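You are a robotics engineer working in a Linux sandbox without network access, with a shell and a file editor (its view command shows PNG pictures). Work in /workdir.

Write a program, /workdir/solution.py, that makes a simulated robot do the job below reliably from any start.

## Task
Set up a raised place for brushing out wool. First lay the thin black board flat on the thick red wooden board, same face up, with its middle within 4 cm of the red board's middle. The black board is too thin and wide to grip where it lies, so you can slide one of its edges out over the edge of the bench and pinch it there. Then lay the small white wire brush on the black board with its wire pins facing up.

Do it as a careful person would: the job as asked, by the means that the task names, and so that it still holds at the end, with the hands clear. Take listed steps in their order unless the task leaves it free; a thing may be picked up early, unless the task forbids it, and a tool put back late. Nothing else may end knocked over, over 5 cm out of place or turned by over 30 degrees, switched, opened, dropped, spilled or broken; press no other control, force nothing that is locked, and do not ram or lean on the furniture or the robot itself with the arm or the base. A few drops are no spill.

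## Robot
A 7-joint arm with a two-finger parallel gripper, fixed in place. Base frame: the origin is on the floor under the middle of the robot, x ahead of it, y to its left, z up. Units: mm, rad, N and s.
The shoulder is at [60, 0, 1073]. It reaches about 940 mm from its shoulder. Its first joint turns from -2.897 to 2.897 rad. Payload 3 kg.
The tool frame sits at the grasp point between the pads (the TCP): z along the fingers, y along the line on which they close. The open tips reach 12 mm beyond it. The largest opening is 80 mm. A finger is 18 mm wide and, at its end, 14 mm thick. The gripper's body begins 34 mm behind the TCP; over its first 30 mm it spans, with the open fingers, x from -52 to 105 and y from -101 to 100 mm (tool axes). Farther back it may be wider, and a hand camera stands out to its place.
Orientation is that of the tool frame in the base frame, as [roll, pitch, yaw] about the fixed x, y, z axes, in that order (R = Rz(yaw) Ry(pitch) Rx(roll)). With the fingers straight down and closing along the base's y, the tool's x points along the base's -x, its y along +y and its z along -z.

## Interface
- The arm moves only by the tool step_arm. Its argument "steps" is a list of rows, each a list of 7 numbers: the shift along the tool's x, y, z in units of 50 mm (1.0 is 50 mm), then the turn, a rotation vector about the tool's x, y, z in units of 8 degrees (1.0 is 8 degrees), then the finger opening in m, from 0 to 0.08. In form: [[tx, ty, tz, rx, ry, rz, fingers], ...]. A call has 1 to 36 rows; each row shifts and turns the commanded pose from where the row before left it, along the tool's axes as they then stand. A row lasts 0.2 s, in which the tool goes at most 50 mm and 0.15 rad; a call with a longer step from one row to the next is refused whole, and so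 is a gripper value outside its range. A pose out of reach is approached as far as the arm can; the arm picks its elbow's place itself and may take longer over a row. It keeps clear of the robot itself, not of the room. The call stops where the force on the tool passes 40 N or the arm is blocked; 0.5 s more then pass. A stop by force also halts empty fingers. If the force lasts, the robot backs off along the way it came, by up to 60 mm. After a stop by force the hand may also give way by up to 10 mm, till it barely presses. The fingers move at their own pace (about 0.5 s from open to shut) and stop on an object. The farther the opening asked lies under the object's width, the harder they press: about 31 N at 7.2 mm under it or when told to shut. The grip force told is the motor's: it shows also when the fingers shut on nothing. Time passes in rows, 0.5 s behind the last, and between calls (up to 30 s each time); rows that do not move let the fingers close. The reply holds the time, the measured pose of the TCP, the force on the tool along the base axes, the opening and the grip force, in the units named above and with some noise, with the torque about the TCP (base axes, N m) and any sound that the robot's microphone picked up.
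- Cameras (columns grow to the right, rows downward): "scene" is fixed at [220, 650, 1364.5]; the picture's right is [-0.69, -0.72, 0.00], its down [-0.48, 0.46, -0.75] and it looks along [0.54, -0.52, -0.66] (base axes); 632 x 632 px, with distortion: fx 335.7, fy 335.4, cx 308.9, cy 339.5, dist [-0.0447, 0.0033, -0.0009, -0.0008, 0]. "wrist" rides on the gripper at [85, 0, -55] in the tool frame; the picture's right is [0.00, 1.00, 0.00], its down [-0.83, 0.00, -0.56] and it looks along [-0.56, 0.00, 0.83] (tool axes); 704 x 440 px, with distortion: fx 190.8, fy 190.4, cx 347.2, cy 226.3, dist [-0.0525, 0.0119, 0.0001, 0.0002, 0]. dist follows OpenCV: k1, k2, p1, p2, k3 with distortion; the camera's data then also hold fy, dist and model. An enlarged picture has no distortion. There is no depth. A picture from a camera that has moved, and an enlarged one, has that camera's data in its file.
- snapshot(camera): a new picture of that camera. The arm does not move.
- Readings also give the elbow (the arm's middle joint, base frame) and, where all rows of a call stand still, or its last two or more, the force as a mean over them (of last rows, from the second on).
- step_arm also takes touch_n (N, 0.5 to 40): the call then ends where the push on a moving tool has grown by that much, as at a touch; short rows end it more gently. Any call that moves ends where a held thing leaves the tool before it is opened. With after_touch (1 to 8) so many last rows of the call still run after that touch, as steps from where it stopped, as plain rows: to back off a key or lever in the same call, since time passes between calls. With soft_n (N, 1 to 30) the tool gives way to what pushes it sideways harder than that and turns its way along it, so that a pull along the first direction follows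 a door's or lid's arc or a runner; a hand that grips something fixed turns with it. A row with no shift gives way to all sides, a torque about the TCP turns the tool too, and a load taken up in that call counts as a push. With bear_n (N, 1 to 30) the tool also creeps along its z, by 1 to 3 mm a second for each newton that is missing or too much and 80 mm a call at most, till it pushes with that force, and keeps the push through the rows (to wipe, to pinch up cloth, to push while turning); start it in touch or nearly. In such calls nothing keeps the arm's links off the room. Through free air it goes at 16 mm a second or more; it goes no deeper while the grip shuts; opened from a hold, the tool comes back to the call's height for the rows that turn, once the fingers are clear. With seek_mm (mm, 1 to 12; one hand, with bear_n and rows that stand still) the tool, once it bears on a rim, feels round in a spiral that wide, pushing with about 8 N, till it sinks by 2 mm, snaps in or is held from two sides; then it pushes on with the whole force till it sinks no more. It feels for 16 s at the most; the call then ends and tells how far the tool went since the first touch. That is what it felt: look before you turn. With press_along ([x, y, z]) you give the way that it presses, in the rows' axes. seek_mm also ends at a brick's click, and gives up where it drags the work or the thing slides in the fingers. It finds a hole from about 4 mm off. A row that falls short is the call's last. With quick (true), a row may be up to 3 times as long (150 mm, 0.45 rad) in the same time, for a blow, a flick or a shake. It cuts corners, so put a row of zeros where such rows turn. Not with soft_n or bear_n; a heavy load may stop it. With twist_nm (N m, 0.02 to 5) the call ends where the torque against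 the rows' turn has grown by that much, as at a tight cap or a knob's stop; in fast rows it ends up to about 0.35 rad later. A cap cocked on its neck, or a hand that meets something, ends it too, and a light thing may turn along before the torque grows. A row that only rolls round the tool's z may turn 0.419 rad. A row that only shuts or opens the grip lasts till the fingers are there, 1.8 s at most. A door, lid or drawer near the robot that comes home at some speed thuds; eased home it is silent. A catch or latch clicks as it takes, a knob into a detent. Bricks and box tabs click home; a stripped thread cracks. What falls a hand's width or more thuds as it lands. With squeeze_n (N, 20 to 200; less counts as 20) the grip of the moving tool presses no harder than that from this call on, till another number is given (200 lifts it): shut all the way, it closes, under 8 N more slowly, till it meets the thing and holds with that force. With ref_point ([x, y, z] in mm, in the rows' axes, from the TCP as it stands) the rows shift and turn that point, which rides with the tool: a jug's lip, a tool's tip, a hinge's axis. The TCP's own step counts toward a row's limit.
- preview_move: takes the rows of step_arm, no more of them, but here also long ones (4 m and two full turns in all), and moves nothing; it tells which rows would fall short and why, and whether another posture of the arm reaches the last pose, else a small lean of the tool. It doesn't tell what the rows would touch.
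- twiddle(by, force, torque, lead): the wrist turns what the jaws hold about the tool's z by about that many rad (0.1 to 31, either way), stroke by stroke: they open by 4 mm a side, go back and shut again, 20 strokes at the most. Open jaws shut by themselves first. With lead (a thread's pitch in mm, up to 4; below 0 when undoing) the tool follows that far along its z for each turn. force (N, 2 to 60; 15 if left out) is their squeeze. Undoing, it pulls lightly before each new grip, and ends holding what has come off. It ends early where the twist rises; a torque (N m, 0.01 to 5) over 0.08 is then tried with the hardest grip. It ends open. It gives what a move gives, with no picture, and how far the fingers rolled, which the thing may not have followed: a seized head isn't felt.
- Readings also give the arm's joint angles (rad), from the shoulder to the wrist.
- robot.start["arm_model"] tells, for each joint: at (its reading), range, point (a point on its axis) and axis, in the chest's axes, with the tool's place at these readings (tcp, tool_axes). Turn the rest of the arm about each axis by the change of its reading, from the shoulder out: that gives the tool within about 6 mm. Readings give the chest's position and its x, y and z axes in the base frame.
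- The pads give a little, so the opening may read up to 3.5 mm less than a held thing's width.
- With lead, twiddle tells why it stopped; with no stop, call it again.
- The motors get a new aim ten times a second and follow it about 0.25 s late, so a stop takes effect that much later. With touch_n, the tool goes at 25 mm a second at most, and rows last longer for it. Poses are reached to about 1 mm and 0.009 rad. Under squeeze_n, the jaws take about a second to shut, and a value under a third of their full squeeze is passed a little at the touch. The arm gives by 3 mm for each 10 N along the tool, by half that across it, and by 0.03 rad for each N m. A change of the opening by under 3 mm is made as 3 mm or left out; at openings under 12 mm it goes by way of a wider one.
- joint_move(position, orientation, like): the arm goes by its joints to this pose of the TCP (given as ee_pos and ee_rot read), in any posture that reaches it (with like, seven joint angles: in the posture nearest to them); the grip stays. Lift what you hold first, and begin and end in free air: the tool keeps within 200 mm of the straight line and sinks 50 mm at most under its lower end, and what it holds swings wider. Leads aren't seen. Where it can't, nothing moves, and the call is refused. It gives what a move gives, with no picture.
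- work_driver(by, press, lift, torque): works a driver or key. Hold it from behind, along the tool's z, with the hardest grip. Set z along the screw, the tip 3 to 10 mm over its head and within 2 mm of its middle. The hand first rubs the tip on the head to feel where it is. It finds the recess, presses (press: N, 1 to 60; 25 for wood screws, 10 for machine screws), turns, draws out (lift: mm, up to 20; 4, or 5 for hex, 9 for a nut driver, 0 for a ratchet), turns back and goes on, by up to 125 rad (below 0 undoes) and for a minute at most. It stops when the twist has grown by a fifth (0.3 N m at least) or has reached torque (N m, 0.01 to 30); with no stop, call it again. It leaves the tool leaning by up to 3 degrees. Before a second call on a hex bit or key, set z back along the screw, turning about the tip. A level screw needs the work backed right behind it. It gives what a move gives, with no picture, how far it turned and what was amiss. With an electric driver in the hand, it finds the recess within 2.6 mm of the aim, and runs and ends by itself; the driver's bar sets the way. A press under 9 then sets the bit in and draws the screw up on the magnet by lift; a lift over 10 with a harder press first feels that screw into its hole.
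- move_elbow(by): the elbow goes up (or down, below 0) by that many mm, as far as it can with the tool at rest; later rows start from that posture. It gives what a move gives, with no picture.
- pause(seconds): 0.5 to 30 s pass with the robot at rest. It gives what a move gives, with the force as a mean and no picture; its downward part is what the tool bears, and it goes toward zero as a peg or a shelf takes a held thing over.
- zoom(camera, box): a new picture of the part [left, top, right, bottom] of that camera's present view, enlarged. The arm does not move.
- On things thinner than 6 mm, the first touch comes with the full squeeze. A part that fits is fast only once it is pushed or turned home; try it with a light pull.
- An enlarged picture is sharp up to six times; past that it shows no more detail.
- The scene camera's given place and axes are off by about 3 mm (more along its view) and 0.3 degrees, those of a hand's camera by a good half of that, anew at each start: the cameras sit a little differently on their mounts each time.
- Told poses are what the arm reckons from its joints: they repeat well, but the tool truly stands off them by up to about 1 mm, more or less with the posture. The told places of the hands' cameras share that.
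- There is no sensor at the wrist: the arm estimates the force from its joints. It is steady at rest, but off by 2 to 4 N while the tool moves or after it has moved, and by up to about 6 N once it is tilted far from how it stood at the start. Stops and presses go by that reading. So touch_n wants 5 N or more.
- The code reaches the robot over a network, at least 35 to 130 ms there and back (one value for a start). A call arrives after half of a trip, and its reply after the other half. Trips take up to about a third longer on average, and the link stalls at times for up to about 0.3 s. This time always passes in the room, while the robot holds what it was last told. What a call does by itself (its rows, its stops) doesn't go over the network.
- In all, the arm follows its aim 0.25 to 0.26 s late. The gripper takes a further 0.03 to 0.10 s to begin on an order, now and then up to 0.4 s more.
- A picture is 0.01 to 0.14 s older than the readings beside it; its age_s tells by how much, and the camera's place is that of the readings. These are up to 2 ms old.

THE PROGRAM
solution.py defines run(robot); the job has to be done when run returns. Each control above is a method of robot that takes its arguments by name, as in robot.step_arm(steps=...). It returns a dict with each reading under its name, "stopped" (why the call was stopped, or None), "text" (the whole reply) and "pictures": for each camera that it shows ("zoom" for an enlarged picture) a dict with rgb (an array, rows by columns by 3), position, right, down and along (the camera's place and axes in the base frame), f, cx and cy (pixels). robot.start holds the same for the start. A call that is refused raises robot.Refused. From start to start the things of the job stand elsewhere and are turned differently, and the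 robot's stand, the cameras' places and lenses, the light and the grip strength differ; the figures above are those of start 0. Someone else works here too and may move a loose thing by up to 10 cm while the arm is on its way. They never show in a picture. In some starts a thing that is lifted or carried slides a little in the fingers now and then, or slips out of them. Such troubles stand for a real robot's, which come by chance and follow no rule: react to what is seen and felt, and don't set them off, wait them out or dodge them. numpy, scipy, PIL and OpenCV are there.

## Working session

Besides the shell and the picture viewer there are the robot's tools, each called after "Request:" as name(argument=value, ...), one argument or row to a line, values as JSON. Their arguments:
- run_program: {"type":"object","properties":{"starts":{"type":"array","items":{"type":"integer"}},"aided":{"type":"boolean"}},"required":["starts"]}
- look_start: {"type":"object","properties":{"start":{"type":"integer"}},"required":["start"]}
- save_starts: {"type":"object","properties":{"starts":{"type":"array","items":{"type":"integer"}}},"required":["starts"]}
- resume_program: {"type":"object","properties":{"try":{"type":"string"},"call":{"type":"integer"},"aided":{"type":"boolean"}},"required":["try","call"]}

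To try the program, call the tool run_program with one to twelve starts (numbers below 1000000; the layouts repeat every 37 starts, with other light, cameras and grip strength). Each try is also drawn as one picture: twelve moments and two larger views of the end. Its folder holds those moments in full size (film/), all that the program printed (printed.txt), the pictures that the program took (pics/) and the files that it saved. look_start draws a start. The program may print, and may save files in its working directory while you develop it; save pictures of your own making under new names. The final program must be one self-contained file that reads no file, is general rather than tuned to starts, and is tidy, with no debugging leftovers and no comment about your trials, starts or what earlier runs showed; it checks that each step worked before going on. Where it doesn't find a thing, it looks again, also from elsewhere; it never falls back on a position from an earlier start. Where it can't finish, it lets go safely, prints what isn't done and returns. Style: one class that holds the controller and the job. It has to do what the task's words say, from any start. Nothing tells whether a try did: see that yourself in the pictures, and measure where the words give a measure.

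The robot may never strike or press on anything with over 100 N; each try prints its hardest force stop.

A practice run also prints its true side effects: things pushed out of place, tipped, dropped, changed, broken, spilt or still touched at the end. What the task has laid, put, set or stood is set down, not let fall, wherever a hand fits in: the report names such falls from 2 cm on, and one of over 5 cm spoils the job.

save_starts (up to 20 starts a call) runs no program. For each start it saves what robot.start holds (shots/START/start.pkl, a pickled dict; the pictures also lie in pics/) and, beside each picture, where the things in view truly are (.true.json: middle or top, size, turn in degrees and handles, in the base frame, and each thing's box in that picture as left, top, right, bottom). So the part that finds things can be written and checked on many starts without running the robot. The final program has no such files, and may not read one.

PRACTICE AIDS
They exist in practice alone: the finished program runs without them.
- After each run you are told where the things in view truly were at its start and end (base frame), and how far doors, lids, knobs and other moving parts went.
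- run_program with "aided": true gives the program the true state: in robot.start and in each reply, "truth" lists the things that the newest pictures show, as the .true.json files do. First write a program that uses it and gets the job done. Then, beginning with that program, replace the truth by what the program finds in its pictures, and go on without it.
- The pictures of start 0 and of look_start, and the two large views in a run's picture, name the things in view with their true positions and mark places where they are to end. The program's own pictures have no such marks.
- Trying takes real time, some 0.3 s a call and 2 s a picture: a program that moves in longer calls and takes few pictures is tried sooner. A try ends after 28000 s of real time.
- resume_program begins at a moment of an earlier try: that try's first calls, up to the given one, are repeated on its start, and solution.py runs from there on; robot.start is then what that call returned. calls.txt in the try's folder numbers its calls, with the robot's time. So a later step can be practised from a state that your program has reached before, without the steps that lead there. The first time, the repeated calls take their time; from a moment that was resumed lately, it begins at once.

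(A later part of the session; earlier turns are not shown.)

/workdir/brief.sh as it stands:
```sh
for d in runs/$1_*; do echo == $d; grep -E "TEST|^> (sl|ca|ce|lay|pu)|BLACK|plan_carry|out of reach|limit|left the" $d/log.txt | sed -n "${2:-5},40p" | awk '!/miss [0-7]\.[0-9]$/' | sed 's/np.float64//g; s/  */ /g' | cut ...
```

```bash
cd /workdir && grep -v "< fit" runs/023_start9/log.txt | sed 's/np.float64//g; s/  */ /g' | awk '/^ 6[0-9] |^ 7[0-9] /{p=1} /^ 76 /{p=0} p' | cut -c1-260; echo ......;  grep -v "< fit" runs/023_start9/log.txt | sed 's/np.float64//g; s/  */ /g' | awk '/^ 17[0-9] /{p=1} /^ 192 /{p=0} p' | cut -c1-260
```

```text
 60 step_ t104.6 [244. 662.6 969.5] F[-0.4, -0.6, -0.8] gap 79.8/0.0 q[ 0.3 0.4 0.1 1.8 -0.1 1. -1.8] 
 61 joint t107.8 [ 89.6 726. 1008.9] F[0.6, -0.7, -0.8] gap 79.8/0.2 q[ 0.7 0.8 -0. 1. 0. 1.7 -0.1] 
 62 snapshot {'camera': 'wrist'}
 view 12 look_at_boards
 < see_boards True
 RED red [ 80.1 662.6 799.8] yaw 134.9 sh 1.00 iv 1.00 su 16 fr 0.1 ERR [-0.5 -2. -0.2] -0.1 tilt 0
 BLACK black [ 77. 664.5 817.8] yaw 131.8 sh 0.94 iv 1.00 su 161 fr 0.7 ERR [-1.5 -0.9 -0.2] -0.2 tilt 0 miss 3.6
> look_for_brush
 < see_brush True
 BRUSH white [316.1 776.8 799.8] yaw 314.6 sh 0.80 iv 0.84 su 51 fr -0.6 ERR [ 1.4 -3.1 0.3] -0.4 tilt 0 True
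 < look_for_brush True
> lay_brush
> reach_brush
 < choose_grip {'spot': [(-4.0), 0], 'heading': 3.14, 'lean': 0.0, 'width': 30.0, 'opening': 54.0, 'merit': 2.4}
 63 joint t110.9 [312.3 776.5 970.4] F[0.5, 0.3, -1.9] gap 79.8/0.1 q[ 0.5 0.9 -0.2 0.9 0.1 1.3 1.2] 
 64 step_ t112.1 [312.5 776.4 890. ] F[0.0, -0.2, -0.4] gap 54.0/0.0 q[ 0.5 1. -0.2 1. 0.1 1.2 1.2] 
 65 snapshot {'camera': 'wrist'}
 view 13 reach_brush
 < see_brush True
 BRUSH white [312.1 777.9 799.8] yaw 314.5 sh 0.96 iv 1.00 su 77 fr -0.6 ERR [-2.6 -2.1 0.3] -0.5 tilt 0 True
 66 step_ t113.7 [308. 778.4 847.4] F[-0.4, -0.4, -0.4] gap 54.0/0.1 q[ 0.5 1.1 -0.1 1. 0.1 1.1 1.2] 
 67 snapshot {'camera': 'wrist'}
 view 14 reach_brush
 < reach_brush {'spot': [(-4.0), 0], 'heading': 3.14, 'lean': 0.0, 'width': 30.0, 'opening': 54.0, 'merit': 2.4}
 68 step_ t117.9 [308.2 778.2 815.2] F[-0.6, 0.6, -0.9] gap 54.0/0.0 q[ 0.5 1.1 -0.1 1. 0.1 1.1 1.2] 
 < lower_to True
 69 step_ t119.3 [308.2 778.2 815.3] F[-1.0, 0.6, -1.2] gap 30.0/35.6 q[ 0.5 1.1 -0.1 1. 0.1 1.1 1.2] HELD [314.7 778.5 812. ] y44.0 tilt0 [800.0, 825.0]
 70 step_ t120.7 [308.7 777.8 856.2] F[-0.4, -0.3, -3.8] gap 30.0/35.7 q[ 0.5 1. -0.1 1. 0.1 1.1 1.2] HELD [314.7 778.5 854. ] y44.0 tilt0 [841.0, 866.0]
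 71 step_ t123.3 [130. 692.1 856.9] F[-1.1, 0.4, -0.3] gap 0.0/27.8 q[ 0.8 0.6 -0.1 1.8 0.1 0.8 1.4] stopped in row 10: the held thing left the tool; the command HELD [188.8 713.5 831. ] y44.0 tilt0 [818.0, 843.0]
 72 step_ t124.9 [130. 692.3 857.1] F[-0.9, 0.3, -0.4] gap 54.0/0.1 q[ 0.8 0.6 -0.1 1.8 0.1 0.8 1.4] 
 73 step_ t126.2 [129.8 692. 896.9] F[0.0, -0.5, -0.9] gap 54.0/0.1 q[ 0.8 0.5 -0.2 1.8 0.1 0.8 1.4] 
 74 step_ t127.2 [129.7 692.3 969.3] F[0.1, 0.0, -0.8] gap 80.2/0.2 q[ 0.8 0.4 -0.2 1.8 0.1 1. 1.4] 
 75 joint t130.0 [ 78.7 724.4 1009.1] F[1.0, -1.5, -0.2] gap 80.2/0.0 q[ 0.8 0.8 -0.1 1. 0. 1.7 -0.1] 
 77 step_ t132.6 [-44.3 497.9 900. ] F[-0.8, -0.1, -0.9] gap 80.2/0.0 q[ 1. 0. -0. 2.5 0. 0.6 0.2] 
 78 snapshot {'camera': 'wrist'}
 view 16 shove
 79 step_ t134.0 [-44.7 498.8 852.6] F[0.4, 0.0, -0.5] gap 80.2/0.0 q[ 1. 0.2 -0. 2.5 0. 0.4 0.2] 
 80 step_ t136.6 [-45. 498.7 831.9] F[-0.5, 0.5, 0.2] gap 80.2/0.0 q[ 1. 0.2 -0. 2.5 0. 0.4 0.2] 
 < lower_to True
 81 step_ t139.0 [-25.1 567.2 832.4] F[0.2, 0.8, -0.7] gap 80.2/0.0 q[ 0.9 0.4 -0. 2.3 0. 0.5 0.1] 
 82 step_ t139.8 [-25.2 561.4 832.1] F[-0.3, -0.9, -1.3] gap 80.2/0.0 q[ 0.9 0.3 -0. 2.3 0. 0.5 0.1] 
 83 step_ t140.8 [-25.1 561.8 890. ] F[-0.9, -0.9, -1.9] gap 80.2/0.1 q[ 0.9 0.2 -0. 2.3 0. 0.6 0.1] 
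 84 step_ t142.6 [ 20.9 698.3 1008.7] F[-0.4, -1.4, -1.8] gap 80.2/0.0 q[ 0.9 0.6 -0.1 1.3 0. 1.6 0. ] 
 85 snapshot {'camera': 'wrist'}
 view 17 look_at_boards
 < see_boards True
 RED red [ 80. 662.1 799.8] yaw 134.8 sh 0.86 iv 1.00 su 87 fr 0.2 ERR [-0.6 -2.5 -0.2] -0.2 tilt 0
 BLACK black [-25.6 664.5 817.8] yaw 137.0 sh 0.67 iv 1.00 su 153 fr 1.9 ERR [ 7.7 -2.3 -2.2] -1.0 tilt 6 miss 105.6
> centre
 86 joint t145.4 [-200.9 659. 969.6] F[-0.6, 0.1, -1.5] gap 80.2/0.1 q[ 1. 0.4 0.1 1.7 -0.1 1. -1.2] 
 87 step_ t146.4 [-200.9 658.8 901. ] F[0.2, 0.3, -1.4] gap 80.2/0.0 q[ 1. 0.5 0.1 1.8 -0.1 0.8 -1.2] 
 88 snapshot {'camera': 'wrist'}
 view 18 shove
 89 step_ t147.8 [-200.6 658.7 851.6] F[0.0, 0.6, 0.3] gap 80.2/0.0 q[ 1. 0.6 0.1 1.8 -0.1 0.8 -1.2] 
 90 step_ t150.4 [-200.5 658.6 831.7] F[0.1, 0.5, -0.6] gap 80.2/0.0 q[ 1. 0.7 0.1 1.8 -0.1 0.7 -1.2] 
 < lower_to True
 91 step_ t153.9 [-78.2 663.3 832. ] F[0.1, 0.4, -1.4] gap 80.2/0.0 q[ 0.9 0.6 0.1 1.9 -0.1 0.7 -1.3] 
 92 step_ t155.3 [-83.5 663.3 832.5] F[-0.4, -0.1, -1.1] gap 80.2/0.0 q[ 0.9 0.6 0.1 1.9 -0.1 0.7 -1.3] stopped in row 1: the force on the tool passed its limit at 
 93 step_ t156.7 [-83.5 662.5 969.7] F[-0.2, 0.8, -0.9] gap 80.2/0.1 q[ 0.9 0.4 0.1 1.9 -0.1 0.9 -1.3] 
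 94 joint t159.4 [ 27.3 725.1 1008.8] F[0.8, -1.7, -0.8] gap 80.2/0.0 q[ 0.9 0.8 -0.1 1. 0.1 1.7 -0. ] 
 95 snapshot {'camera': 'wrist'}
 view 19 look_at_boards
 < see_boards True
 RED red [ 79.9 662.3 799.8] yaw 134.8 sh 0.86 iv 1.00 su 89 fr 0.2 ERR [-0.7 -2.3 -0.2] -0.2 tilt 0
 BLACK black [-26.8 665.5 817.8] yaw 136.4 sh 0.60 iv 1.00 su 111 fr 1.3 ERR [ 7.1 -2. -1.2] -1.6 tilt 6 miss 106.8
> centre
 96 joint t162.2 [-202.4 661.3 970.1] F[0.6, 0.1, -0.7] gap 80.2/0.1 q[ 1.1 0.5 0.1 1.7 -0.1 1. -1.2] 
 97 step_ t163.2 [-201.9 660.8 899.9] F[-0.5, 0.2, 0.2] gap 80.2/0.0 q[ 1.1 0.6 0.1 1.7 -0.1 0.8 -1.2] 
 98 snapshot {'camera': 'wrist'}
 view 20 shove
 99 step_ t164.6 [-201.2 661.6 851.6] F[0.5, -0.1, 0.0] gap 80.2/0.1 q[ 1.1 0.6 0.1 1.7 -0.1 0.8 -1.2] 
 100 step_ t167.2 [-201.7 660.9 831.7] F[-0.2, -0.6, -0.8] gap 80.2/0.1 q[ 1.1 0.7 0.1 1.7 -0.1 0.7 -1.2] 
 < lower_to True
 101 step_ t170.8 [-78.4 663.2 832.8] F[0.4, 1.4, 0.5] gap 80.2/0.0 q[ 0.9 0.6 0.1 1.9 -0.1 0.7 -1.3] 
 102 step_ t171.6 [-83.5 662.8 832.4] F[-1.0, -0.6, 1.2] gap 80.2/0.0 q[ 0.9 0.6 0.1 1.9 -0.1 0.7 -1.3] 
 103 step_ t173.0 [-83.5 662.1 969.5] F[-0.1, 0.3, -1.7] gap 80.2/0.0 q[ 0.9 0.4 0.1 1.9 -0. 0.9 -1.3] 
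 104 joint t175.7 [ 26.7 725.1 1009.2] F[0.8, -0.9, -0.6] gap 80.2/0.1 q[ 0.9 0.8 -0.1 1. 0.1 1.7 -0. ] 
 105 snapshot {'camera': 'wrist'}
 view 21 look_at_boards
 < see_boards True
 RED red [ 80.2 662.6 799.8] yaw 134.8 sh 0.85 iv 1.00 su 89 fr 0.1 ERR [-0.4 -2. -0.2] -0.2 tilt 0
 BLACK black [-26.7 666.2 817.8] yaw 136.5 sh 0.54 iv 1.00 su 74 fr 1.0 ERR [ 8.6 -1.3 -1.2] -1.5 tilt 5 miss 107.0
> centre
 106 joint t178.4 [-202.2 661.5 969.6] F[0.0, 0.2, -1.5] gap 80.2/0.0 q[ 1.1 0.5 0.1 1.7 -0.1 1. -1.2] 
 107 step_ t179.4 [-201.9 661.5 900.2] F[-0.5, -0.6, -0.4] gap 80.2/0.0 q[ 1.1 0.6 0.1 1.7 -0.1 0.8 -1.2] 
 108 snapshot {'camera': 'wrist'}
 view 22 shove
 109 step_ t180.9 [-201.5 661.6 851.8] F[-0.1, -0.1, 0.2] gap 80.2/0.1 q[ 1.1 0.6 0.1 1.7 -0.1 0.8 -1.2] 
 110 step_ t183.5 [-201.5 661.6 832.1] F[0.0, 0.2, -0.7] gap 80.2/0.0 q[ 1.1 0.7 0.1 1.7 -0.1 0.7 -1.2] 
 < lower_to True
 111 step_ t186.9 [-78.1 663.5 833. ] F[-0.6, -0.7, -0.8] gap 80.2/0.1 q[ 0.9 0.6 0.1 1.9 -0.1 0.7 -1.3] 
 112 step_ t187.8 [-83.3 663.3 831.6] F[0.3, -0.2, -0.4] gap 80.2/0.0 q[ 0.9 0.6 0.1 1.9 -0.1 0.7 -1.3] 
 113 step_ t189.2 [-83.9 662.8 969.2] F[-0.9, -0.2, -1.4] gap 80.2/0.1 q[ 0.9 0.4 0.1 1.9 -0.1 0.9 -1.3] 
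 114 joint t191.8 [ 27. 725.1 1008.4] F[0.4, -1.2, -1.5] gap 80.2/0.1 q[ 0.9 0.8 -0.1 1.1 0.1 1.7 -0. ] 
 115 snapshot {'camera': 'wrist'}
 view 23 look_at_boards
 < see_boards True
 RED red [ 80.2 662.6 799.8] yaw 134.8 sh 0.85 iv 1.00 su 88 fr 0.1 ERR [-0.4 -2.1 -0.2] -0.2 tilt 0
 BLACK black [-26.8 666.5 817.8] yaw 136.6 sh 0.56 iv 1.00 su 76 fr 0.8 ERR [ 8.6 -1. -1.2] -2.4 tilt 5 miss 107.1
> centre
 116 joint t194.7 [-202.2 661.4 970.3] F[-0.1, 0.5, -1.3] gap 80.2/0.1 q[ 1.1 0.5 0.1 1.7 -0.1 1. -1.2] 
 117 step_ t195.7 [-201.7 661.4 900.3] F[-0.1, 0.2, -0.8] gap 80.2/0.1 q[ 1.1 0.6 0.1 1.7 -0.1 0.8 -1.2] 
 118 snapshot {'camera': 'wrist'}
 view 24 shove
 119 step_ t197.1 [-201.4 661.7 851.8] F[0.4, -0.2, -1.1] gap 80.2/0.0 q[ 1.1 0.6 0.1 1.8 -0.1 0.8 -1.2] 
 120 step_ t199.8 [-201.7 661.4 832. ] F[-0.3, -0.4, -0.1] gap 80.2/0.1 q[ 1.1 0.7 0.1 1.7 -0.1 0.7 -1.2] 
 < lower_to True
 121 step_ t203.2 [-78.7 662.8 832.2] F[-1.0, 0.1, -0.4] gap 80.2/0.0 q[ 0.9 0.6 0.1 1.9 -0.1 0.7 -1.3] 
 122 step_ t204.0 [-83.7 662.8 831.7] F[0.4, -0.3, -0.6] gap 80.2/0.0 q[ 0.9 0.6 0.1 1.9 -0.1 0.7 -1.3] 
 123 step_ t205.4 [-83.4 663.1 969. ] F[-1.1, 0.1, -1.4] gap 80.2/0.0 q[ 0.9 0.4 0.1 1.9 -0.1 0.9 -1.3] 
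 124 joint t208.1 [ 27.3 725.9 1008.9] F[0.5, -0.5, -0.4] gap 80.2/0.0 q[ 0.9 0.8 -0.1 1. 0.1 1.7 -0. ] 
 125 snapshot {'camera': 'wrist'}
 view 25 look_at_boards
 < see_boards True
 RED red [ 80.5 662.4 799.8] yaw 134.9 sh 0.85 iv 1.00 su 88 fr 0.2 ERR [-0.8 -3. -0.2] -0.1 tilt 0
 BLACK black [-28. 666.5 817.8] yaw 136.9 sh 0.54 iv 1.00 su 73 fr 1.0 ERR [ 8.8 -1. -1.2] -2.1 tilt 5 miss 108.6
> centre
 126 joint t210.8 [-202.8 660.6 969.3] F[0.3, 1.1, -0.8] gap 80.2/0.0 q[ 1. 0.5 0.1 1.7 -0.1 1. -1.2] 
 127 step_ t211.8 [-203.2 660.7 900.2] F[-0.2, 0.1, -0.1] gap 80.2/0.1 q[ 1. 0.6 0.1 1.7 -0.1 0.8 -1.2] 
 128 snapshot {'camera': 'wrist'}
 view 26 shove
 129 step_ t213.3 [-203.6 660.5 851.8] F[-0.7, -0.4, -1.6] gap 80.2/0.1 q[ 1.1 0.6 0.1 1.8 -0.1 0.8 -1.2] 
 130 step_ t215.9 [-202.6 661.2 831.8] F[-1.4, -0.6, 0.1] gap 80.2/0.0 q[ 1.1 0.7 0.1 1.7 -0.1 0.7 -1.2] 
 < lower_to True
 131 step_ t219.3 [-78.7 662.9 832. ] F[-0.9, 0.8, 0.2] gap 80.2/0.0 q[ 0.9 0.6 0.1 1.9 -0.1 0.7 -1.3] 
 132 step_ t220.2 [-83. 663. 831.7] F[-1.0, -0.5, -1.3] gap 80.2/0.1 q[ 0.9 0.6 0.1 1.9 -0.1 0.7 -1.3] 
 133 step_ t220.9 [-83.1 662.8 831.3] F[-0.6, -0.1, 1.0] gap 80.2/0.4 q[ 0.9 0.6 0.1 1.9 -0.1 0.7 -1.3] stopped in row 1: the force on the tool passed its limit at 
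 134 joint t223.5 [ 26.8 725.4 1008.9] F[0.6, -0.7, -0.2] gap 80.2/0.0 q[ 0.9 0.8 -0.1 1. 0.1 1.7 -0. ] 
 135 snapshot {'camera': 'wrist'}
 view 27 look_at_boards
 < see_boards True
 RED red [ 80.6 662.8 799.8] yaw 134.9 sh 0.85 iv 1.00 su 89 fr 0.1 ERR [-1.5 -1.9 -0.2] -0.1 tilt 0
 BLACK black [-29.6 666.9 817.8] yaw 136.8 sh 0.56 iv 1.00 su 92 fr 1.2 ERR [ 7.9 -1.3 -1.2] -2.2 tilt 5 miss 110.2
> centre
 136 joint t226.3 [-205.2 661.1 969.6] F[-0.7, -0.6, -0.4] gap 80.2/0.0 q[ 1.1 0.5 0.1 1.7 -0.1 1. -1.2] 
 137 step_ t227.5 [-204.7 661.4 899.7] F[-0.3, 0.1, -0.6] gap 80.2/0.1 q[ 1.1 0.6 0.1 1.7 -0.1 0.9 -1.2] 
 138 snapshot {'camera': 'wrist'}
 view 28 shove
 139 step_ t228.9 [-204. 661.4 852.7] F[0.0, -0.5, -0.3] gap 80.2/0.0 q[ 1.1 0.6 0.1 1.7 -0.1 0.8 -1.2] 
 140 step_ t231.6 [-204.8 661.6 832.3] F[-0.2, 0.6, -0.4] gap 80.2/0.1 q[ 1.1 0.7 0.1 1.7 -0.1 0.7 -1.2] 
 < lower_to True
 141 step_ t235.2 [-77.9 663. 833.1] F[-1.5, -0.9, 4.6] gap 80.2/0.1 q[ 0.9 0.6 0.1 1.9 -0.1 0.7 -1.3] 
 142 step_ t236.0 [-83.8 662.9 832.1] F[0.6, -0.7, -0.4] gap 80.2/0.1 q[ 0.9 0.6 0.1 1.9 -0.1 0.7 -1.3] 
 143 step_ t237.5 [-83.7 662.4 969.6] F[-0.2, 0.9, -1.6] gap 80.2/0.2 q[ 0.9 0.4 0.1 1.9 -0. 0.9 -1.3] 
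 144 joint t240.1 [ 25.9 725.8 1008.6] F[-0.4, -0.4, 0.1] gap 80.2/0.1 q[ 0.9 0.8 -0.1 1. 0.1 1.7 -0. ] 
 145 snapshot {'camera': 'wrist'}
 view 29 look_at_boards
 < see_boards True
 RED red [ 80.9 662.5 799.8] yaw 135.0 sh 0.85 iv 1.00 su 89 fr 0.2 ERR [-1.1 -2.2 -0.2] -0.0 tilt 0
 BLACK black [-31.4 666.5 817.8] yaw 137.4 sh 0.62 iv 1.00 su 125 fr 1.8 ERR [ 7.5 -1.8 -1.2] -1.6 tilt 5 miss 112.4
> centre
 146 joint t242.9 [-206.3 659.2 969.7] F[0.3, -0.8, -1.3] gap 80.2/0.1 q[ 1.1 0.5 0.1 1.7 -0.1 1. -1.2] 
 147 step_ t244.1 [-206.5 658.7 900. ] F[-0.9, -0.7, -0.9] gap 80.2/0.1 q[ 1.1 0.6 0.1 1.7 -0.1 0.8 -1.2] 
 148 snapshot {'camera': 'wrist'}
 view 30 shove
 149 step_ t245.6 [-206.5 659.2 851.6] F[-0.4, 0.6, -0.6] gap 80.2/0.2 q[ 1.1 0.6 0.1 1.8 -0.1 0.8 -1.2] 
 150 step_ t248.2 [-206.4 658.8 831.6] F[-0.5, 0.6, -0.8] gap 80.2/0.0 q[ 1.1 0.7 0.1 1.7 -0.1 0.7 -1.2] 
 < lower_to True
 151 step_ t252.0 [-79. 662.8 832. ] F[-0.6, 0.1, -0.6] gap 80.2/0.1 q[ 0.9 0.6 0.1 1.9 -0.1 0.7 -1.3] 
 152 step_ t252.8 [-83.8 662.6 831.8] F[-0.2, 0.5, -1.3] gap 80.2/0.2 q[ 0.9 0.6 0.1 1.9 -0.1 0.7 -1.3] 
 153 step_ t254.7 [-83.2 662.1 969.7] F[-0.5, -0.4, 0.0] gap 80.2/0.1 q[ 0.9 0.4 0.1 1.9 -0.1 0.9 -1.3] 
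 154 joint t257.3 [ 24.7 725.4 1008.7] F[-0.5, -1.1, -0.6] gap 80.2/0.1 q[ 0.9 0.8 -0.1 1. 0.1 1.7 -0. ] 
 155 snapshot {'camera': 'wrist'}
 view 31 look_at_boards
 < see_boards True
 RED red [ 81. 662.5 799.8] yaw 135.0 sh 0.84 iv 1.00 su 89 fr 0.2 ERR [-1. -2.2 -0.2] -0.0 tilt 0
 BLACK black [-32.4 665.8 817.8] yaw 137.3 sh 0.65 iv 1.00 su 151 fr 2.2 ERR [ 7.2 -3.1 -1.2] -1.7 tilt 5 miss 113.5
> centre
 156 joint t260.1 [-207.3 658.6 969.6] F[-0.9, -0.3, -0.6] gap 80.2/0.0 q[ 1.1 0.5 0.1 1.7 -0.1 1. -1.2] 
 157 step_ t261.2 [-207.5 659.5 900. ] F[0.4, 0.1, 0.4] gap 80.2/0.0 q[ 1.1 0.6 0.1 1.7 -0.1 0.9 -1.2] 
 158 snapshot {'camera': 'wrist'}
 view 32 shove
 159 step_ t262.6 [-207.6 658.6 851.8] F[-0.6, -0.5, -1.3] gap 80.2/0.0 q[ 1.1 0.6 0.1 1.7 -0.1 0.8 -1.2] 
 160 step_ t265.2 [-208. 658.6 832.3] F[-0.7, 0.6, -0.8] gap 80.2/0.0 q[ 1.1 0.7 0.1 1.7 -0.1 0.7 -1.2] 
 < lower_to True
 161 step_ t269.0 [-78.6 662.5 831.6] F[-0.2, 0.2, -0.2] gap 80.2/0.0 q[ 0.9 0.6 0.1 1.9 -0.1 0.7 -1.3] 
 162 step_ t269.8 [-83.8 662.1 831.7] F[-1.1, -0.1, -1.0] gap 80.2/0.1 q[ 0.9 0.6 0.1 1.9 -0.1 0.7 -1.3] 
 163 step_ t271.3 [-83.3 662.6 970. ] F[-0.9, 0.3, -1.4] gap 80.2/0.1 q[ 0.9 0.4 0.1 1.9 -0.1 0.9 -1.3] 
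 164 joint t273.9 [ 24.1 724.9 1008.5] F[-0.3, -0.5, -0.9] gap 80.2/0.0 q[ 0.9 0.8 -0.1 1. 0.1 1.7 -0. ] 
 165 snapshot {'camera': 'wrist'}
 view 33 look_at_boards
 < see_boards True
 RED red [ 81.2 663. 799.8] yaw 135.1 sh 0.84 iv 1.00 su 88 fr 0.3 ERR [-0.8 -1.6 -0.2] 0.1 tilt 0
 BLACK black [-40.3 667.7 817.8] yaw 138.6 sh 0.83 iv 1.00 su 128 fr 0.7 ERR [-0.7 -1.2 -0.2] -0.4 tilt 0 miss 121.6
> centre
 166 joint t276.7 [-215.3 656.4 969.9] F[-0.8, 0.8, -0.8] gap 80.2/0.1 q[ 1. 0.5 0.2 1.7 -0.1 1. -1.2] 
 167 step_ t277.7 [-215.2 656.9 901.1] F[-1.7, 0.4, -1.2] gap 80.2/0.1 q[ 1. 0.6 0.2 1.7 -0.1 0.8 -1.2] 
 168 snapshot {'camera': 'wrist'}
 view 34 shove
 169 step_ t279.1 [-215. 656.7 852.4] F[-0.5, 0.4, 0.4] gap 80.2/0.1 q[ 1. 0.6 0.2 1.7 -0.1 0.8 -1.2] 
 170 step_ t281.8 [-215.2 656.3 832.1] F[-1.4, -0.4, -1.7] gap 80.2/0.1 q[ 1.1 0.7 0.1 1.7 -0.1 0.7 -1.2] 
 < lower_to True
 171 step_ t285.6 [-77.2 662.7 832.2] F[-1.6, 0.8, -1.1] gap 80.2/0.0 q[ 0.9 0.6 0.1 1.9 -0.1 0.7 -1.3] 
 172 step_ t286.4 [-82. 662.3 832.3] F[0.1, -0.8, -0.5] gap 80.2/0.0 q[ 0.9 0.6 0.1 1.9 -0.1 0.7 -1.3] 
 173 step_ t287.9 [-82.2 662.4 970.1] F[-0.8, 0.0, -0.6] gap 80.2/0.0 q[ 0.8 0.4 0.2 1.9 -0.1 0.9 -1.3] 
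 174 joint t290.5 [ 20.9 726.3 1009.3] F[1.2, 0.0, -1.8] gap 80.2/0.0 q[ 0.9 0.8 -0.1 1. 0.1 1.7 0. ] 
 175 snapshot {'camera': 'wrist'}
 view 35 look_at_boards
 < see_boards True
 RED red [ 80.8 663. 799.8] yaw 135.0 sh 0.98 iv 1.00 su 18 fr 0.0 ERR [-1.2 -1.7 -0.2] -0.0 tilt 0
 BLACK black [ 81.5 664.1 817.8] yaw 134.9 sh 0.97 iv 1.00 su 160 fr 0.8 ERR [-1.3 -1.3 -0.2] -0.1 tilt 0 miss 1.2
> look_for_brush
 < see_brush True
 BRUSH white [309.4 706.1 799.8] yaw 314.5 sh 0.71 iv 1.00 su 34 fr -0.5 ERR [ 0.4 -3.1 0.3] -0.5 tilt 0 True
 < look_for_brush True
> lay_brush
> reach_brush
 < choose_grip {'spot': [(-4.0), 0], 'heading': 3.14, 'lean': 0.0, 'width': 30.0, 'opening': 54.0, 'merit': 2.4}
 176 joint t293.5 [305.8 706. 969.7] F[0.0, 0.2, -0.2] gap 80.2/0.1 q[ 0.6 0.6 -0.3 1.4 0.2 1.1 1.1] 
 177 step_ t294.7 [305.3 706. 889.5] F[-0.5, -0.6, -0.1] gap 54.0/0.1 q[ 0.6 0.7 -0.2 1.5 0.2 0.9 1.1] 
< truncated lines 211-296 >
...75.9 [-83. 663.3 831.7] F[0.3, -0.1, 0.6] gap 79.8/0.1 q[ 0.9 0.6 0.1 1.9 -0.1 0.7 -1.3] 
 228 step_ t377.4 [-82.6 663.1 969.5] F[0.5, -0.4, -0.8] gap 80.2/0.0 q[ 0.8 0.4 0.2 1.9 -0.1 0.9 -1.3] 
 229 joint t380.0 [ 40.9 723.7 1008.8] F[0.5, -1.1, -0.8] gap 80.2/0.1 q[ 0.8 0.8 -0.1 1.1 0. 1.7 -0. ] 
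 230 snapshot {'camera': 'wrist'}
 view 46 look_at_boards
 < see_boards True
 RED red [ 81. 663.2 799.8] yaw 135.1 sh 0.95 iv 1.00 su 92 fr 0.1 ERR [-1. -1.5 -0.2] 0.1 tilt 0
 BLACK black [ -1.6 662.7 817.8] yaw 137.7 sh 0.64 iv 1.00 su 119 fr 1.0 ERR [12.6 -2. -5.2] -3.3 tilt 8 miss 82.6
> centre
 231 joint t382.9 [-176.7 654.3 969.2] F[-1.3, 0.0, -1.7] gap 80.2/0.0 q[ 1.1 0.4 0.1 1.8 -0. 1. -1.3] 
 232 step_ t383.9 [-176.4 654.5 900.2] F[0.0, -0.2, 0.1] gap 80.2/0.1 q[ 1.1 0.5 0.1 1.8 -0. 0.8 -1.2] 
 233 snapshot {'camera': 'wrist'}
 view 47 shove
 234 step_ t385.3 [-176.3 654.1 851.8] F[0.3, 0.1, -0.1] gap 80.2/0.1 q[ 1.1 0.6 0.1 1.8 -0.1 0.7 -1.2] 
 235 step_ t387.9 [-176.4 654. 831.8] F[-0.6, 0.6, 0.1] gap 80.2/0.0 q[ 1.1 0.6 0.1 1.8 -0.1 0.7 -1.2] 
 < lower_to True
 236 step_ t390.9 [-81.8 662.3 832.3] F[-0.5, -0.6, -0.2] gap 80.2/0.0 q[ 1. 0.6 0. 1.9 -0. 0.7 -1.4] stopped in row 11: the force on the tool passed its limit at 
 237 step_ t391.8 [-87. 662.5 832.1] F[0.8, -0.8, -1.6] gap 80.2/0.1 q[ 1. 0.6 0. 1.9 -0. 0.7 -1.3] 
 238 step_ t393.2 [-86.8 662.1 969.1] F[-0.1, -0.4, -1.6] gap 80.2/0.0 q[ 0.9 0.4 0.1 1.9 -0. 0.9 -1.4] 
 239 joint t395.8 [ 40.2 723.2 1008.6] F[-0.1, -1.4, -0.9] gap 80.2/0.1 q[ 0.8 0.8 -0.1 1.1 0. 1.7 -0. ] 
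 240 snapshot {'camera': 'wrist'}
 view 48 look_at_boards
 < see_boards True
 RED red [ 81.2 663. 799.8] yaw 135.0 sh 0.94 iv 1.00 su 90 fr 0.1 ERR [-0.8 -1.7 -0.2] 0.0 tilt 0
 BLACK black [ -2.6 662.6 817.8] yaw 138.0 sh 0.62 iv 1.00 su 116 fr 1.1 ERR [12.2 -2.8 -5.2] -3.0 tilt 8 miss 83.8
> centre
 241 joint t398.8 [-177.1 653.3 969.8] F[-0.4, -0.1, -1.8] gap 80.2/0.0 q[ 1.1 0.4 0.1 1.8 -0. 1. -1.3] 
 242 step_ t399.8 [-176.8 653.6 900.5] F[-0.5, 0.1, -0.5] gap 80.2/0.0 q[ 1.1 0.5 0.1 1.8 -0. 0.8 -1.2] 
 243 snapshot {'camera': 'wrist'}
 view 49 shove
 244 step_ t401.4 [-176.9 653.5 851.9] F[0.1, 1.1, 0.9] gap 80.2/0.1 q[ 1.1 0.6 0.1 1.8 -0.1 0.7 -1.2] 
 245 step_ t404.1 [-177.2 652.9 831. ] F[-1.4, 0.1, 0.3] gap 80.2/0.2 q[ 1.1 0.6 0. 1.8 -0. 0.7 -1.3] 
 < lower_to True
 246 step_ t407.1 [-78. 662.8 832.8] F[-0.3, 0.8, -1.2] gap 80.2/0.0 q[ 0.9 0.6 0. 1.9 -0. 0.7 -1.4] 
 247 step_ t407.9 [-83.2 663.3 831.9] F[-1.0, -0.7, -0.1] gap 80.2/0.2 q[ 1. 0.6 0. 1.9 -0. 0.7 -1.4] 
 248 step_ t409.4 [-82.7 662.3 969.4] F[-2.0, -0.5, -1.2] gap 80.2/0.0 q[ 0.9 0.4 0.1 1.9 -0. 0.9 -1.4] 
 249 joint t412.0 [ 39.1 723.7 1008.4] F[-1.2, -0.1, -1.1] gap 80.2/0.1 q[ 0.8 0.8 -0.1 1.1 0. 1.7 -0. ] 
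 250 snapshot {'camera': 'wrist'}
 view 50 look_at_boards
 < see_boards True
 RED red [ 81.1 663.1 799.8] yaw 135.0 sh 0.94 iv 1.00 su 92 fr 0.1 ERR [-0.9 -1.6 -0.2] 0.0 tilt 0
 BLACK black [ -4.1 663.1 817.8] yaw 138.4 sh 0.61 iv 1.00 su 112 fr 1.2 ERR [12.1 -2.3 -5.2] -2.6 tilt 8 miss 85.3
> centre
 251 joint t414.9 [-179. 652.9 969.9] F[-0.5, -0.2, -0.7] gap 80.2/0.1 q[ 1.1 0.4 0.1 1.8 -0. 1. -1.3] 
 252 step_ t415.9 [-178.8 653.4 899.5] F[0.0, -0.6, -0.6] gap 80.2/0.1 q[ 1.1 0.5 0.1 1.8 -0.1 0.8 -1.2] 
 253 snapshot {'camera': 'wrist'}
 view 51 shove
 254 step_ t417.3 [-178.8 653. 851.4] F[0.3, -0.8, -0.3] gap 80.2/0.0 q[ 1.1 0.6 0.1 1.8 -0.1 0.7 -1.2] 
 255 step_ t420.0 [-178.7 652.6 831.5] F[-0.7, 0.9, -0.9] gap 80.2/0.1 q[ 1.1 0.6 0.1 1.8 -0.1 0.7 -1.2] 
 < lower_to True
 256 step_ t423.7 [-78.4 663.8 832.9] F[-0.2, 0.4, 1.6] gap 79.8/0.4 q[ 0.9 0.6 0. 1.9 -0. 0.7 -1.4] 
 257 step_ t424.5 [-77.9 663.6 833. ] F[-0.7, 0.6, 4.7] gap 80.2/0.1 q[ 0.9 0.6 0. 1.9 -0. 0.7 -1.4] stopped in row 1: the force on the tool passed its limit at 
 258 step_ t426.1 [-77.9 663.5 970. ] F[-1.1, 0.4, 0.5] gap 80.2/0.1 q[ 0.9 0.4 0.1 1.9 -0. 0.9 -1.4] 
 259 joint t428.7 [ 38.5 724.9 1008.1] F[-0.4, -1.3, -1.0] gap 80.2/0.1 q[ 0.8 0.8 -0.1 1.1 0. 1.7 -0. ] 
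 260 snapshot {'camera': 'wrist'}
 view 52 look_at_boards
 < see_boards True
 RED red [ 81.1 662.4 799.8] yaw 135.1 sh 0.93 iv 1.00 su 91 fr 0.3 ERR [-0.9 -2.3 -0.2] 0.1 tilt 0
 BLACK black [ -4.9 662.5 817.8] yaw 138.6 sh 0.62 iv 1.00 su 119 fr 1.4 ERR [12.1 -3.6 -5.2] -3.4 tilt 8 miss 86.0
> centre
 261 joint t432.3 [-180. 651.5 969.6] F[-1.3, 0.5, 0.3] gap 80.2/0.0 q[ 1.1 0.4 0.1 1.8 -0. 1. -1.3] 
 262 step_ t433.3 [-179.3 651.9 899.9] F[-1.1, 1.3, -0.4] gap 80.2/0.0 q[ 1. 0.5 0.1 1.8 -0.1 0.8 -1.2] 
 263 snapshot {'camera': 'wrist'}
 view 53 shove
 264 step_ t434.7 [-179.4 651.7 851.9] F[0.3, 0.5, 0.1] gap 80.2/0.1 q[ 1. 0.6 0.1 1.8 -0.1 0.7 -1.2] 
 265 step_ t437.3 [-179.5 651.5 831.5] F[-0.8, 0.5, 0.4] gap 80.2/0.1 q[ 1.1 0.6 0.1 1.8 -0.1 0.7 -1.2] 
 < lower_to True
 266 step_ t440.4 [-77.9 663. 832.8] F[-1.2, 1.0, 2.8] gap 79.8/0.0 q[ 0.9 0.6 0.1 1.9 -0. 0.7 -1.4] 
 267 step_ t441.2 [-82.4 662.4 832.2] F[-0.8, -2.8, 5.5] gap 80.2/0.0 q[ 0.9 0.6 0.1 1.9 -0. 0.7 -1.3] 
 268 step_ t442.6 [-82.5 662.2 969. ] F[-1.1, 0.3, -1.0] gap 80.2/0.0 q[ 0.9 0.4 0.1 1.9 -0. 0.9 -1.4] 
 269 joint t445.3 [ 38.5 723.8 1009. ] F[-0.6, 0.0, 0.0] gap 80.2/0.1 q[ 0.8 0.8 -0.1 1.1 0. 1.7 -0. ] 
 270 snapshot {'camera': 'wrist'}
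 view 54 look_at_boards
 < see_boards True
 RED red [ 81.5 663.1 799.8] yaw 135.1 sh 0.94 iv 1.00 su 92 fr 0.1 ERR [-0.6 -1.6 -0.2] 0.1 tilt 0
 BLACK black [ -5.3 663.4 817.8] yaw 138.7 sh 0.61 iv 1.00 su 111 fr 1.2 ERR [12.4 -1.9 -5.2] -3.3 tilt 8 miss 86.8
> centre
 271 joint t448.2 [-180.2 652.2 969.6] F[-0.4, -0.2, -1.4] gap 80.2/0.0 q[ 1.1 0.4 0.1 1.8 -0. 1. -1.3] 
 272 step_ t449.2 [-179.7 652.5 900. ] F[-0.6, 0.6, 0.7] gap 80.2/0.1 q[ 1. 0.5 0.1 1.8 -0.1 0.8 -1.2] 
 273 snapshot {'camera': 'wrist'}
 view 55 shove
 274 step_ t450.6 [-179.8 652.4 852.1] F[-0.9, 1.0, -1.0] gap 80.2/0.1 q[ 1. 0.6 0.1 1.8 -0.1 0.7 -1.2] 
 275 step_ t453.2 [-180. 652.2 831.5] F[-1.5, 0.4, 0.4] gap 80.2/0.0 q[ 1. 0.6 0.1 1.8 -0.1 0.7 -1.2] 
 < lower_to True
 276 step_ t457.0 [-77.5 662.8 833.1] F[-2.0, -3.6, 7.8] gap 79.8/0.1 q[ 0.9 0.6 0.1 1.9 -0. 0.7 -1.4] 
 277 step_ t457.9 [-81.9 663.4 832.1] F[0.7, -2.0, 5.6] gap 80.2/0.1 q[ 0.9 0.6 0.1 1.9 -0. 0.7 -1.3] 
 278 step_ t460.0 [-82.4 663.6 969.2] F[-0.3, 0.2, -0.7] gap 80.2/0.0 q[ 0.9 0.4 0.1 1.9 -0. 0.9 -1.4] 
 279 joint t462.7 [ 38.1 724.6 1008.7] F[0.2, -1.4, -0.7] gap 80.2/0.0 q[ 0.8 0.8 -0.1 1.1 0.1 1.7 -0. ] 
 280 snapshot {'camera': 'wrist'}
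 view 56 look_at_boards
 < see_boards True
 RED red [ 81.5 663.1 799.8] yaw 135.1 sh 0.94 iv 1.00 su 91 fr 0.1 ERR [-0.5 -1.6 -0.2] 0.1 tilt 0
 BLACK black [ -6.6 663.7 817.8] yaw 138.7 sh 0.59 iv 1.00 su 104 fr 1.4 ERR [11.8 -2.4 -5.2] -3.3 tilt 8 miss 88.1
> centre
 281 joint t465.6 [-181.4 652.3 969. ] F[-0.3, -0.3, -0.2] gap 80.2/0.0 q[ 1.1 0.4 0.1 1.8 -0. 1. -1.3] 
 282 step_ t466.6 [-181.7 652.6 900.1] F[-0.4, 0.8, 0.4] gap 80.2/0.0 q[ 1.1 0.5 0.1 1.8 -0.1 0.8 -1.2] 
 283 snapshot {'camera': 'wrist'}
 view 57 shove
 284 step_ t468.0 [-181.3 652.7 851.3] F[-0.5, 0.1, -0.2] gap 80.2/0.0 q[ 1.1 0.6 0.1 1.8 -0.1 0.7 -1.2] 
 285 step_ t470.7 [-181.4 652.4 831.7] F[-0.5, -0.2, -0.8] gap 80.2/0.0 q[ 1.1 0.6 0.1 1.8 -0.1 0.7 -1.2] 
 < lower_to True
 286 step_ t473.7 [-76.9 663.1 833. ] F[-0.6, 0.7, 0.6] gap 80.2/0.0 q[ 0.9 0.6 0. 1.9 -0. 0.7 -1.4] 
 287 step_ t474.5 [-82. 662.4 832.4] F[-0.3, -2.0, 5.0] gap 79.8/0.1 q[ 0.9 0.6 0. 1.9 -0. 0.7 -1.4] 
 288 step_ t475.9 [-82.2 662.2 969.9] F[-0.4, -0.9, -1.0] gap 80.2/0.1 q[ 0.9 0.4 0.1 1.9 -0. 0.9 -1.4] 
 289 joint t478.6 [ 37.5 724.4 1008.3] F[0.1, -1.4, -0.6] gap 80.2/0.1 q[ 0.8 0.8 -0.1 1.1 0. 1.7 -0. ] 
 290 snapshot {'camera': 'wrist'}
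 view 58 look_at_boards
 < see_boards True
 RED red [ 81.3 663. 799.8] yaw 135.1 sh 0.93 iv 1.00 su 91 fr 0.1 ERR [-0.7 -1.7 -0.2] 0.1 tilt 0
 BLACK black [ -8.1 663.9 817.8] yaw 138.6 sh 0.59 iv 1.00 su 107 fr 1.3 ERR [11.7 -2.2 -5.2] -2.4 tilt 8 miss 89.5
> centre
 291 joint t481.8 [-183.3 653.2 969.1] F[0.1, -1.9, 0.2] gap 80.2/0.0 q[ 1.1 0.4 0.1 1.8 -0. 1. -1.2] 
 292 step_ t482.8 [-183.5 652.9 900.4] F[-0.5, 0.5, 0.2] gap 80.2/0.1 q[ 1.1 0.5 0.1 1.8 -0.1 0.8 -1.2] 
 293 snapshot {'camera': 'wrist'}
 view 59 shove
 294 step_ t484.4 [-183.3 653.1 851.3] F[-0.6, -0.3, 0.4] gap 80.2/0.0 q[ 1.1 0.6 0.1 1.8 -0.1 0.7 -1.2] 
 295 step_ t487.0 [-183.8 653.2 831.3] F[-0.3, 0.0, -0.1] gap 80.2/0.2 q[ 1.1 0.6 0.1 1.8 -0.1 0.7 -1.2] 
 < lower_to True
 296 step_ t490.0 [-77.4 663. 833.1] F[0.3, 1.3, 1.0] gap 80.2/0.0 q[ 0.9 0.6 0. 1.9 -0. 0.7 -1.4] 
 297 step_ t490.8 [-82.9 663. 832.4] F[-0.1, -1.4, 0.9] gap 80.2/0.0 q[ 0.9 0.6 0. 1.9 -0. 0.7 -1.3] 
 298 step_ t492.3 [-82.3 663.1 968.8] F[-1.2, -0.2, -1.3] gap 80.2/0.0 q[ 0.9 0.4 0. 1.9 -0. 0.9 -1.4] 
 299 joint t494.9 [ 37.4 724.9 1008.4] F[0.2, -0.5, -0.3] gap 80.2/0.1 q[ 0.8 0.8 -0.1 1. 0.1 1.7 -0. ] 
 300 snapshot {'camera': 'wrist'}
 view 60 look_at_boards
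 < see_boards True
 RED red [ 81.3 662.9 799.8] yaw 135.1 sh 0.94 iv 1.00 su 92 fr 0.1 ERR [-0.8 -1.7 -0.2] 0.1 tilt 0
 BLACK black [ -7.3 664.3 817.8] yaw 138.5 sh 0.59 iv 1.00 su 99 fr 1.0 ERR [12.5 -1.8 -4.2] -2.5 tilt 8 miss 88.6
> centre
 301 joint t497.8 [-182.4 653.6 969.6] F[-0.3, -0.9, -1.2] gap 80.2/0.1 q[ 1.1 0.4 0.1 1.8 -0. 1. -1.3] 
 302 step_ t498.8 [-181.7 654.3 900. ] F[-0.4, 0.3, -0.4] gap 80.2/0.1 q[ 1.1 0.5 0.1 1.8 -0.1 0.8 -1.2] 
 303 snapshot {'camera': 'wrist'}
 view 61 shove
 304 step_ t500.2 [-182.1 653.7 851.4] F[-0.4, 0.9, -0.6] gap 80.2/0.1 q[ 1.1 0.6 0.1 1.8 -0.1 0.7 -1.2] 
 305 step_ t502.8 [-182.2 653.8 831.1] F[-1.6, -0.8, -0.4] gap 80.2/0.0 q[ 1.1 0.6 0.1 1.8 -0.1 0.7 -1.2] 
 < lower_to True
 306 step_ t505.9 [-78.4 662.9 832.9] F[-3.4, -1.7, 27.4] gap 80.2/0.3 q[ 0.9 0.6 0. 1.9 -0. 0.7 -1.4] 
 307 step_ t506.7 [-83.1 662.8 832.3] F[0.4, -3.7, 16.5] gap 80.2/0.0 q[ 0.9 0.6 0. 1.9 -0. 0.7 -1.3] 
 308 step_ t508.1 [-82.9 662.3 968.8] F[-0.9, 0.3, -0.3] gap 80.2/0.0 q[ 1. 0.4 0. 1.9 -0. 0.9 -1.4] 
 309 joint t510.7 [ 37.5 724.4 1008.5] F[0.4, -1.2, -1.8] gap 80.2/0.0 q[ 0.8 0.8 -0.1 1. 0.1 1.7 -0. ] 
 310 snapshot {'camera': 'wrist'}
 view 62 look_at_boards
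 < see_boards True
 RED red [ 81.4 663.2 799.8] yaw 135.1 sh 0.93 iv 1.00 su 91 fr 0.2 ERR [-0.6 -1.4 -0.2] 0.1 tilt 0
 BLACK black [ -8.1 664.7 817.8] yaw 138.5 sh 0.63 iv 1.00 su 115 fr 1.0 ERR [12.4 -2.1 -4.2] -2.5 tilt 8 miss 89.6
> centre
 311 joint t513.8 [-183.2 654. 968.9] F[-0.3, -0.8, 0.4] gap 80.2/0.1 q[ 1.1 0.4 0.1 1.8 -0. 1. -1.3] 
 312 step_ t514.8 [-182.8 654.1 899.9] F[0.2, 0.2, -0.8] gap 80.2/0.3 q[ 1.1 0.5 0.1 1.8 -0.1 0.8 -1.2] 
 313 snapshot {'camera': 'wrist'}
 view 63 shove
 314 step_ t516.2 [-183.3 654.6 851.6] F[-0.6, 0.0, 0.0] gap 80.2/0.1 q[ 1.1 0.6 0.1 1.8 -0. 0.7 -1.2] 
 315 step_ t518.9 [-182.9 654.4 831.5] F[-0.9, 0.9, 0.7] gap 80.2/0.0 q[ 1.1 0.6 0.1 1.8 -0.1 0.7 -1.2] 
 < lower_to True
 316 step_ t522.0 [-77.4 663.3 833.1] F[-0.8, 1.0, 3.6] gap 80.2/0.0 q[ 0.9 0.6 0. 1.9 -0. 0.7 -1.4] 
 317 step_ t522.9 [-82.7 663.4 832.4] F[1.0, -0.4, 3.2] gap 80.2/0.1 q[ 0.9 0.6 0. 1.9 -0. 0.7 -1.3] 
 318 step_ t524.3 [-82.4 662.3 969.1] F[-0.4, 1.3, -0.3] gap 80.2/0.1 q[ 0.9 0.4 0. 1.9 -0. 0.9 -1.4] 
 319 joint t526.9 [ 36.8 725.2 1008.5] F[0.0, 0.0, -0.9] gap 80.2/0.0 q[ 0.8 0.8 -0.1 1.1 0.1 1.7 -0. ] 
 320 snapshot {'camera': 'wrist'}
 view 64 look_at_boards
 < see_boards True
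 RED red [ 81.4 662.8 799.8] yaw 135.1 sh 0.94 iv 1.00 su 90 fr 0.1 ERR [-0.6 -1.9 -0.2] 0.1 tilt 0
 BLACK black [ -9.4 664.1 817.8] yaw 138.2 sh 0.59 iv 1.00 su 105 fr 1.2 ERR [11.8 -2. -4.2] -2.8 tilt 8 miss 90.8
......
 170 step_ t281.8 [-215.2 656.3 832.1] F[-1.4, -0.4, -1.7] gap 80.2/0.1 q[ 1.1 0.7 0.1 1.7 -0.1 0.7 -1.2] 
 < lower_to True
 171 step_ t285.6 [-77.2 662.7 832.2] F[-1.6, 0.8, -1.1] gap 80.2/0.0 q[ 0.9 0.6 0.1 1.9 -0.1 0.7 -1.3] 
 172 step_ t286.4 [-82. 662.3 832.3] F[0.1, -0.8, -0.5] gap 80.2/0.0 q[ 0.9 0.6 0.1 1.9 -0.1 0.7 -1.3] 
 173 step_ t287.9 [-82.2 662.4 970.1] F[-0.8, 0.0, -0.6] gap 80.2/0.0 q[ 0.8 0.4 0.2 1.9 -0.1 0.9 -1.3] 
 174 joint t290.5 [ 20.9 726.3 1009.3] F[1.2, 0.0, -1.8] gap 80.2/0.0 q[ 0.9 0.8 -0.1 1. 0.1 1.7 0. ] 
 175 snapshot {'camera': 'wrist'}
 view 35 look_at_boards
 < see_boards True
 RED red [ 80.8 663. 799.8] yaw 135.0 sh 0.98 iv 1.00 su 18 fr 0.0 ERR [-1.2 -1.7 -0.2] -0.0 tilt 0
 BLACK black [ 81.5 664.1 817.8] yaw 134.9 sh 0.97 iv 1.00 su 160 fr 0.8 ERR [-1.3 -1.3 -0.2] -0.1 tilt 0 miss 1.2
> look_for_brush
 < see_brush True
 BRUSH white [309.4 706.1 799.8] yaw 314.5 sh 0.71 iv 1.00 su 34 fr -0.5 ERR [ 0.4 -3.1 0.3] -0.5 tilt 0 True
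 < look_for_brush True
> lay_brush
> reach_brush
 < choose_grip {'spot': [(-4.0), 0], 'heading': 3.14, 'lean': 0.0, 'width': 30.0, 'opening': 54.0, 'merit': 2.4}
 176 joint t293.5 [305.8 706. 969.7] F[0.0, 0.2, -0.2] gap 80.2/0.1 q[ 0.6 0.6 -0.3 1.4 0.2 1.1 1.1] 
 177 step_ t294.7 [305.3 706. 889.5] F[-0.5, -0.6, -0.1] gap 54.0/0.1 q[ 0.6 0.7 -0.2 1.5 0.2 0.9 1.1] 
 178 snapshot {'camera': 'wrist'}
 view 36 reach_brush
 < see_brush True
 BRUSH white [305.6 707.3 799.8] yaw 314.7 sh 0.79 iv 1.00 su 40 fr -0.4 ERR [-3.4 -2. 0.3] -0.3 tilt 0 True
 179 step_ t296.2 [301.2 707. 846.8] F[-0.2, -0.4, -0.9] gap 54.0/0.0 q[ 0.6 0.8 -0.2 1.5 0.2 0.9 1.1] 
 180 snapshot {'camera': 'wrist'}
 view 37 reach_brush
 < reach_brush {'spot': [(-4.0), 0], 'heading': 3.14, 'lean': 0.0, 'width': 30.0, 'opening': 54.0, 'merit': 2.4}
 181 step_ t300.5 [301.4 707.2 814.7] F[-0.3, 1.0, -1.0] gap 54.0/0.1 q[ 0.6 0.8 -0.2 1.5 0.2 0.8 1.1] 
 < lower_to True
 182 step_ t301.9 [301.5 707.2 815. ] F[0.3, 0.8, -0.9] gap 30.0/36.2 q[ 0.6 0.8 -0.2 1.5 0.2 0.8 1.1] HELD [309. 707.8 813. ] y45.0 tilt0 [800.0, 825.0]
 183 step_ t303.3 [300.8 707.2 856.5] F[-0.7, -0.2, -2.1] gap 30.0/35.8 q[ 0.6 0.8 -0.2 1.5 0.2 0.9 1.1] HELD [307.6 707.8 854. ] y45.0 tilt0 [841.0, 867.0]
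 184 step_ t306.1 [ 76.7 664.6 856.8] F[-1.0, -0.8, -2.5] gap 30.0/36.3 q[ 0.9 0.5 -0.2 1.9 0.1 0.7 1.4] HELD [ 83.4 664.7 854. ] y45.0 tilt1 [840.0, 868.0]
 185 step_ t308.7 [ 77. 664.8 837.7] F[-0.4, -0.2, -2.1] gap 30.0/36.1 q[ 0.9 0.6 -0.2 1.9 0.2 0.7 1.4] HELD [ 84.1 665.4 835. ] y45.0 tilt1 [821.0, 849.0]
 < lower_to True
 186 step_ t310.2 [ 77.2 664.7 837.7] F[-0.1, -0.1, -1.1] gap 54.0/0.0 q[ 0.9 0.6 -0.2 1.9 0.2 0.7 1.4] 
 187 step_ t311.4 [ 77.1 663.8 877. ] F[0.2, 1.3, -1.2] gap 54.0/0.0 q[ 0.9 0.5 -0.2 1.9 0.1 0.7 1.4] 
 188 step_ t312.6 [ 76.8 663.7 970. ] F[0.2, 0.7, -1.2] gap 80.2/0.0 q[ 0.9 0.3 -0.2 1.9 0.1 0.9 1.5] 
 189 joint t315.5 [ 81.6 724.4 1008.4] F[-0.2, 0.1, 0.2] gap 80.2/0.2 q[ 0.8 0.8 -0.1 1. 0. 1.7 -0.1] 
 190 snapshot {'camera': 'wrist'}
 view 38 look_at_boards
 < see_boards True
 RED red [ 81.2 663.4 799.8] yaw 135.1 sh 1.00 iv 1.00 su 122 fr -0.0 ERR [-0.8 -1.3 -0.2] 0.1 tilt 0
 BLACK black [-138.2 626.5 811.1] yaw 133.8 sh 0.76 iv 1.00 su 87 fr 0.3 LEANS ERR [ 3.2 -1.5 -5.9] -1.2 tilt 6 miss 222.5
 < plan_carry None
> push_uphill
 191 joint t318.1 [-313.2 630. 970.1] F[1.0, 0.2, -1.5] gap 80.2/0.2 q[ 1.2 0.5 0.1 1.6 -0.1 1. -1. ] 
```

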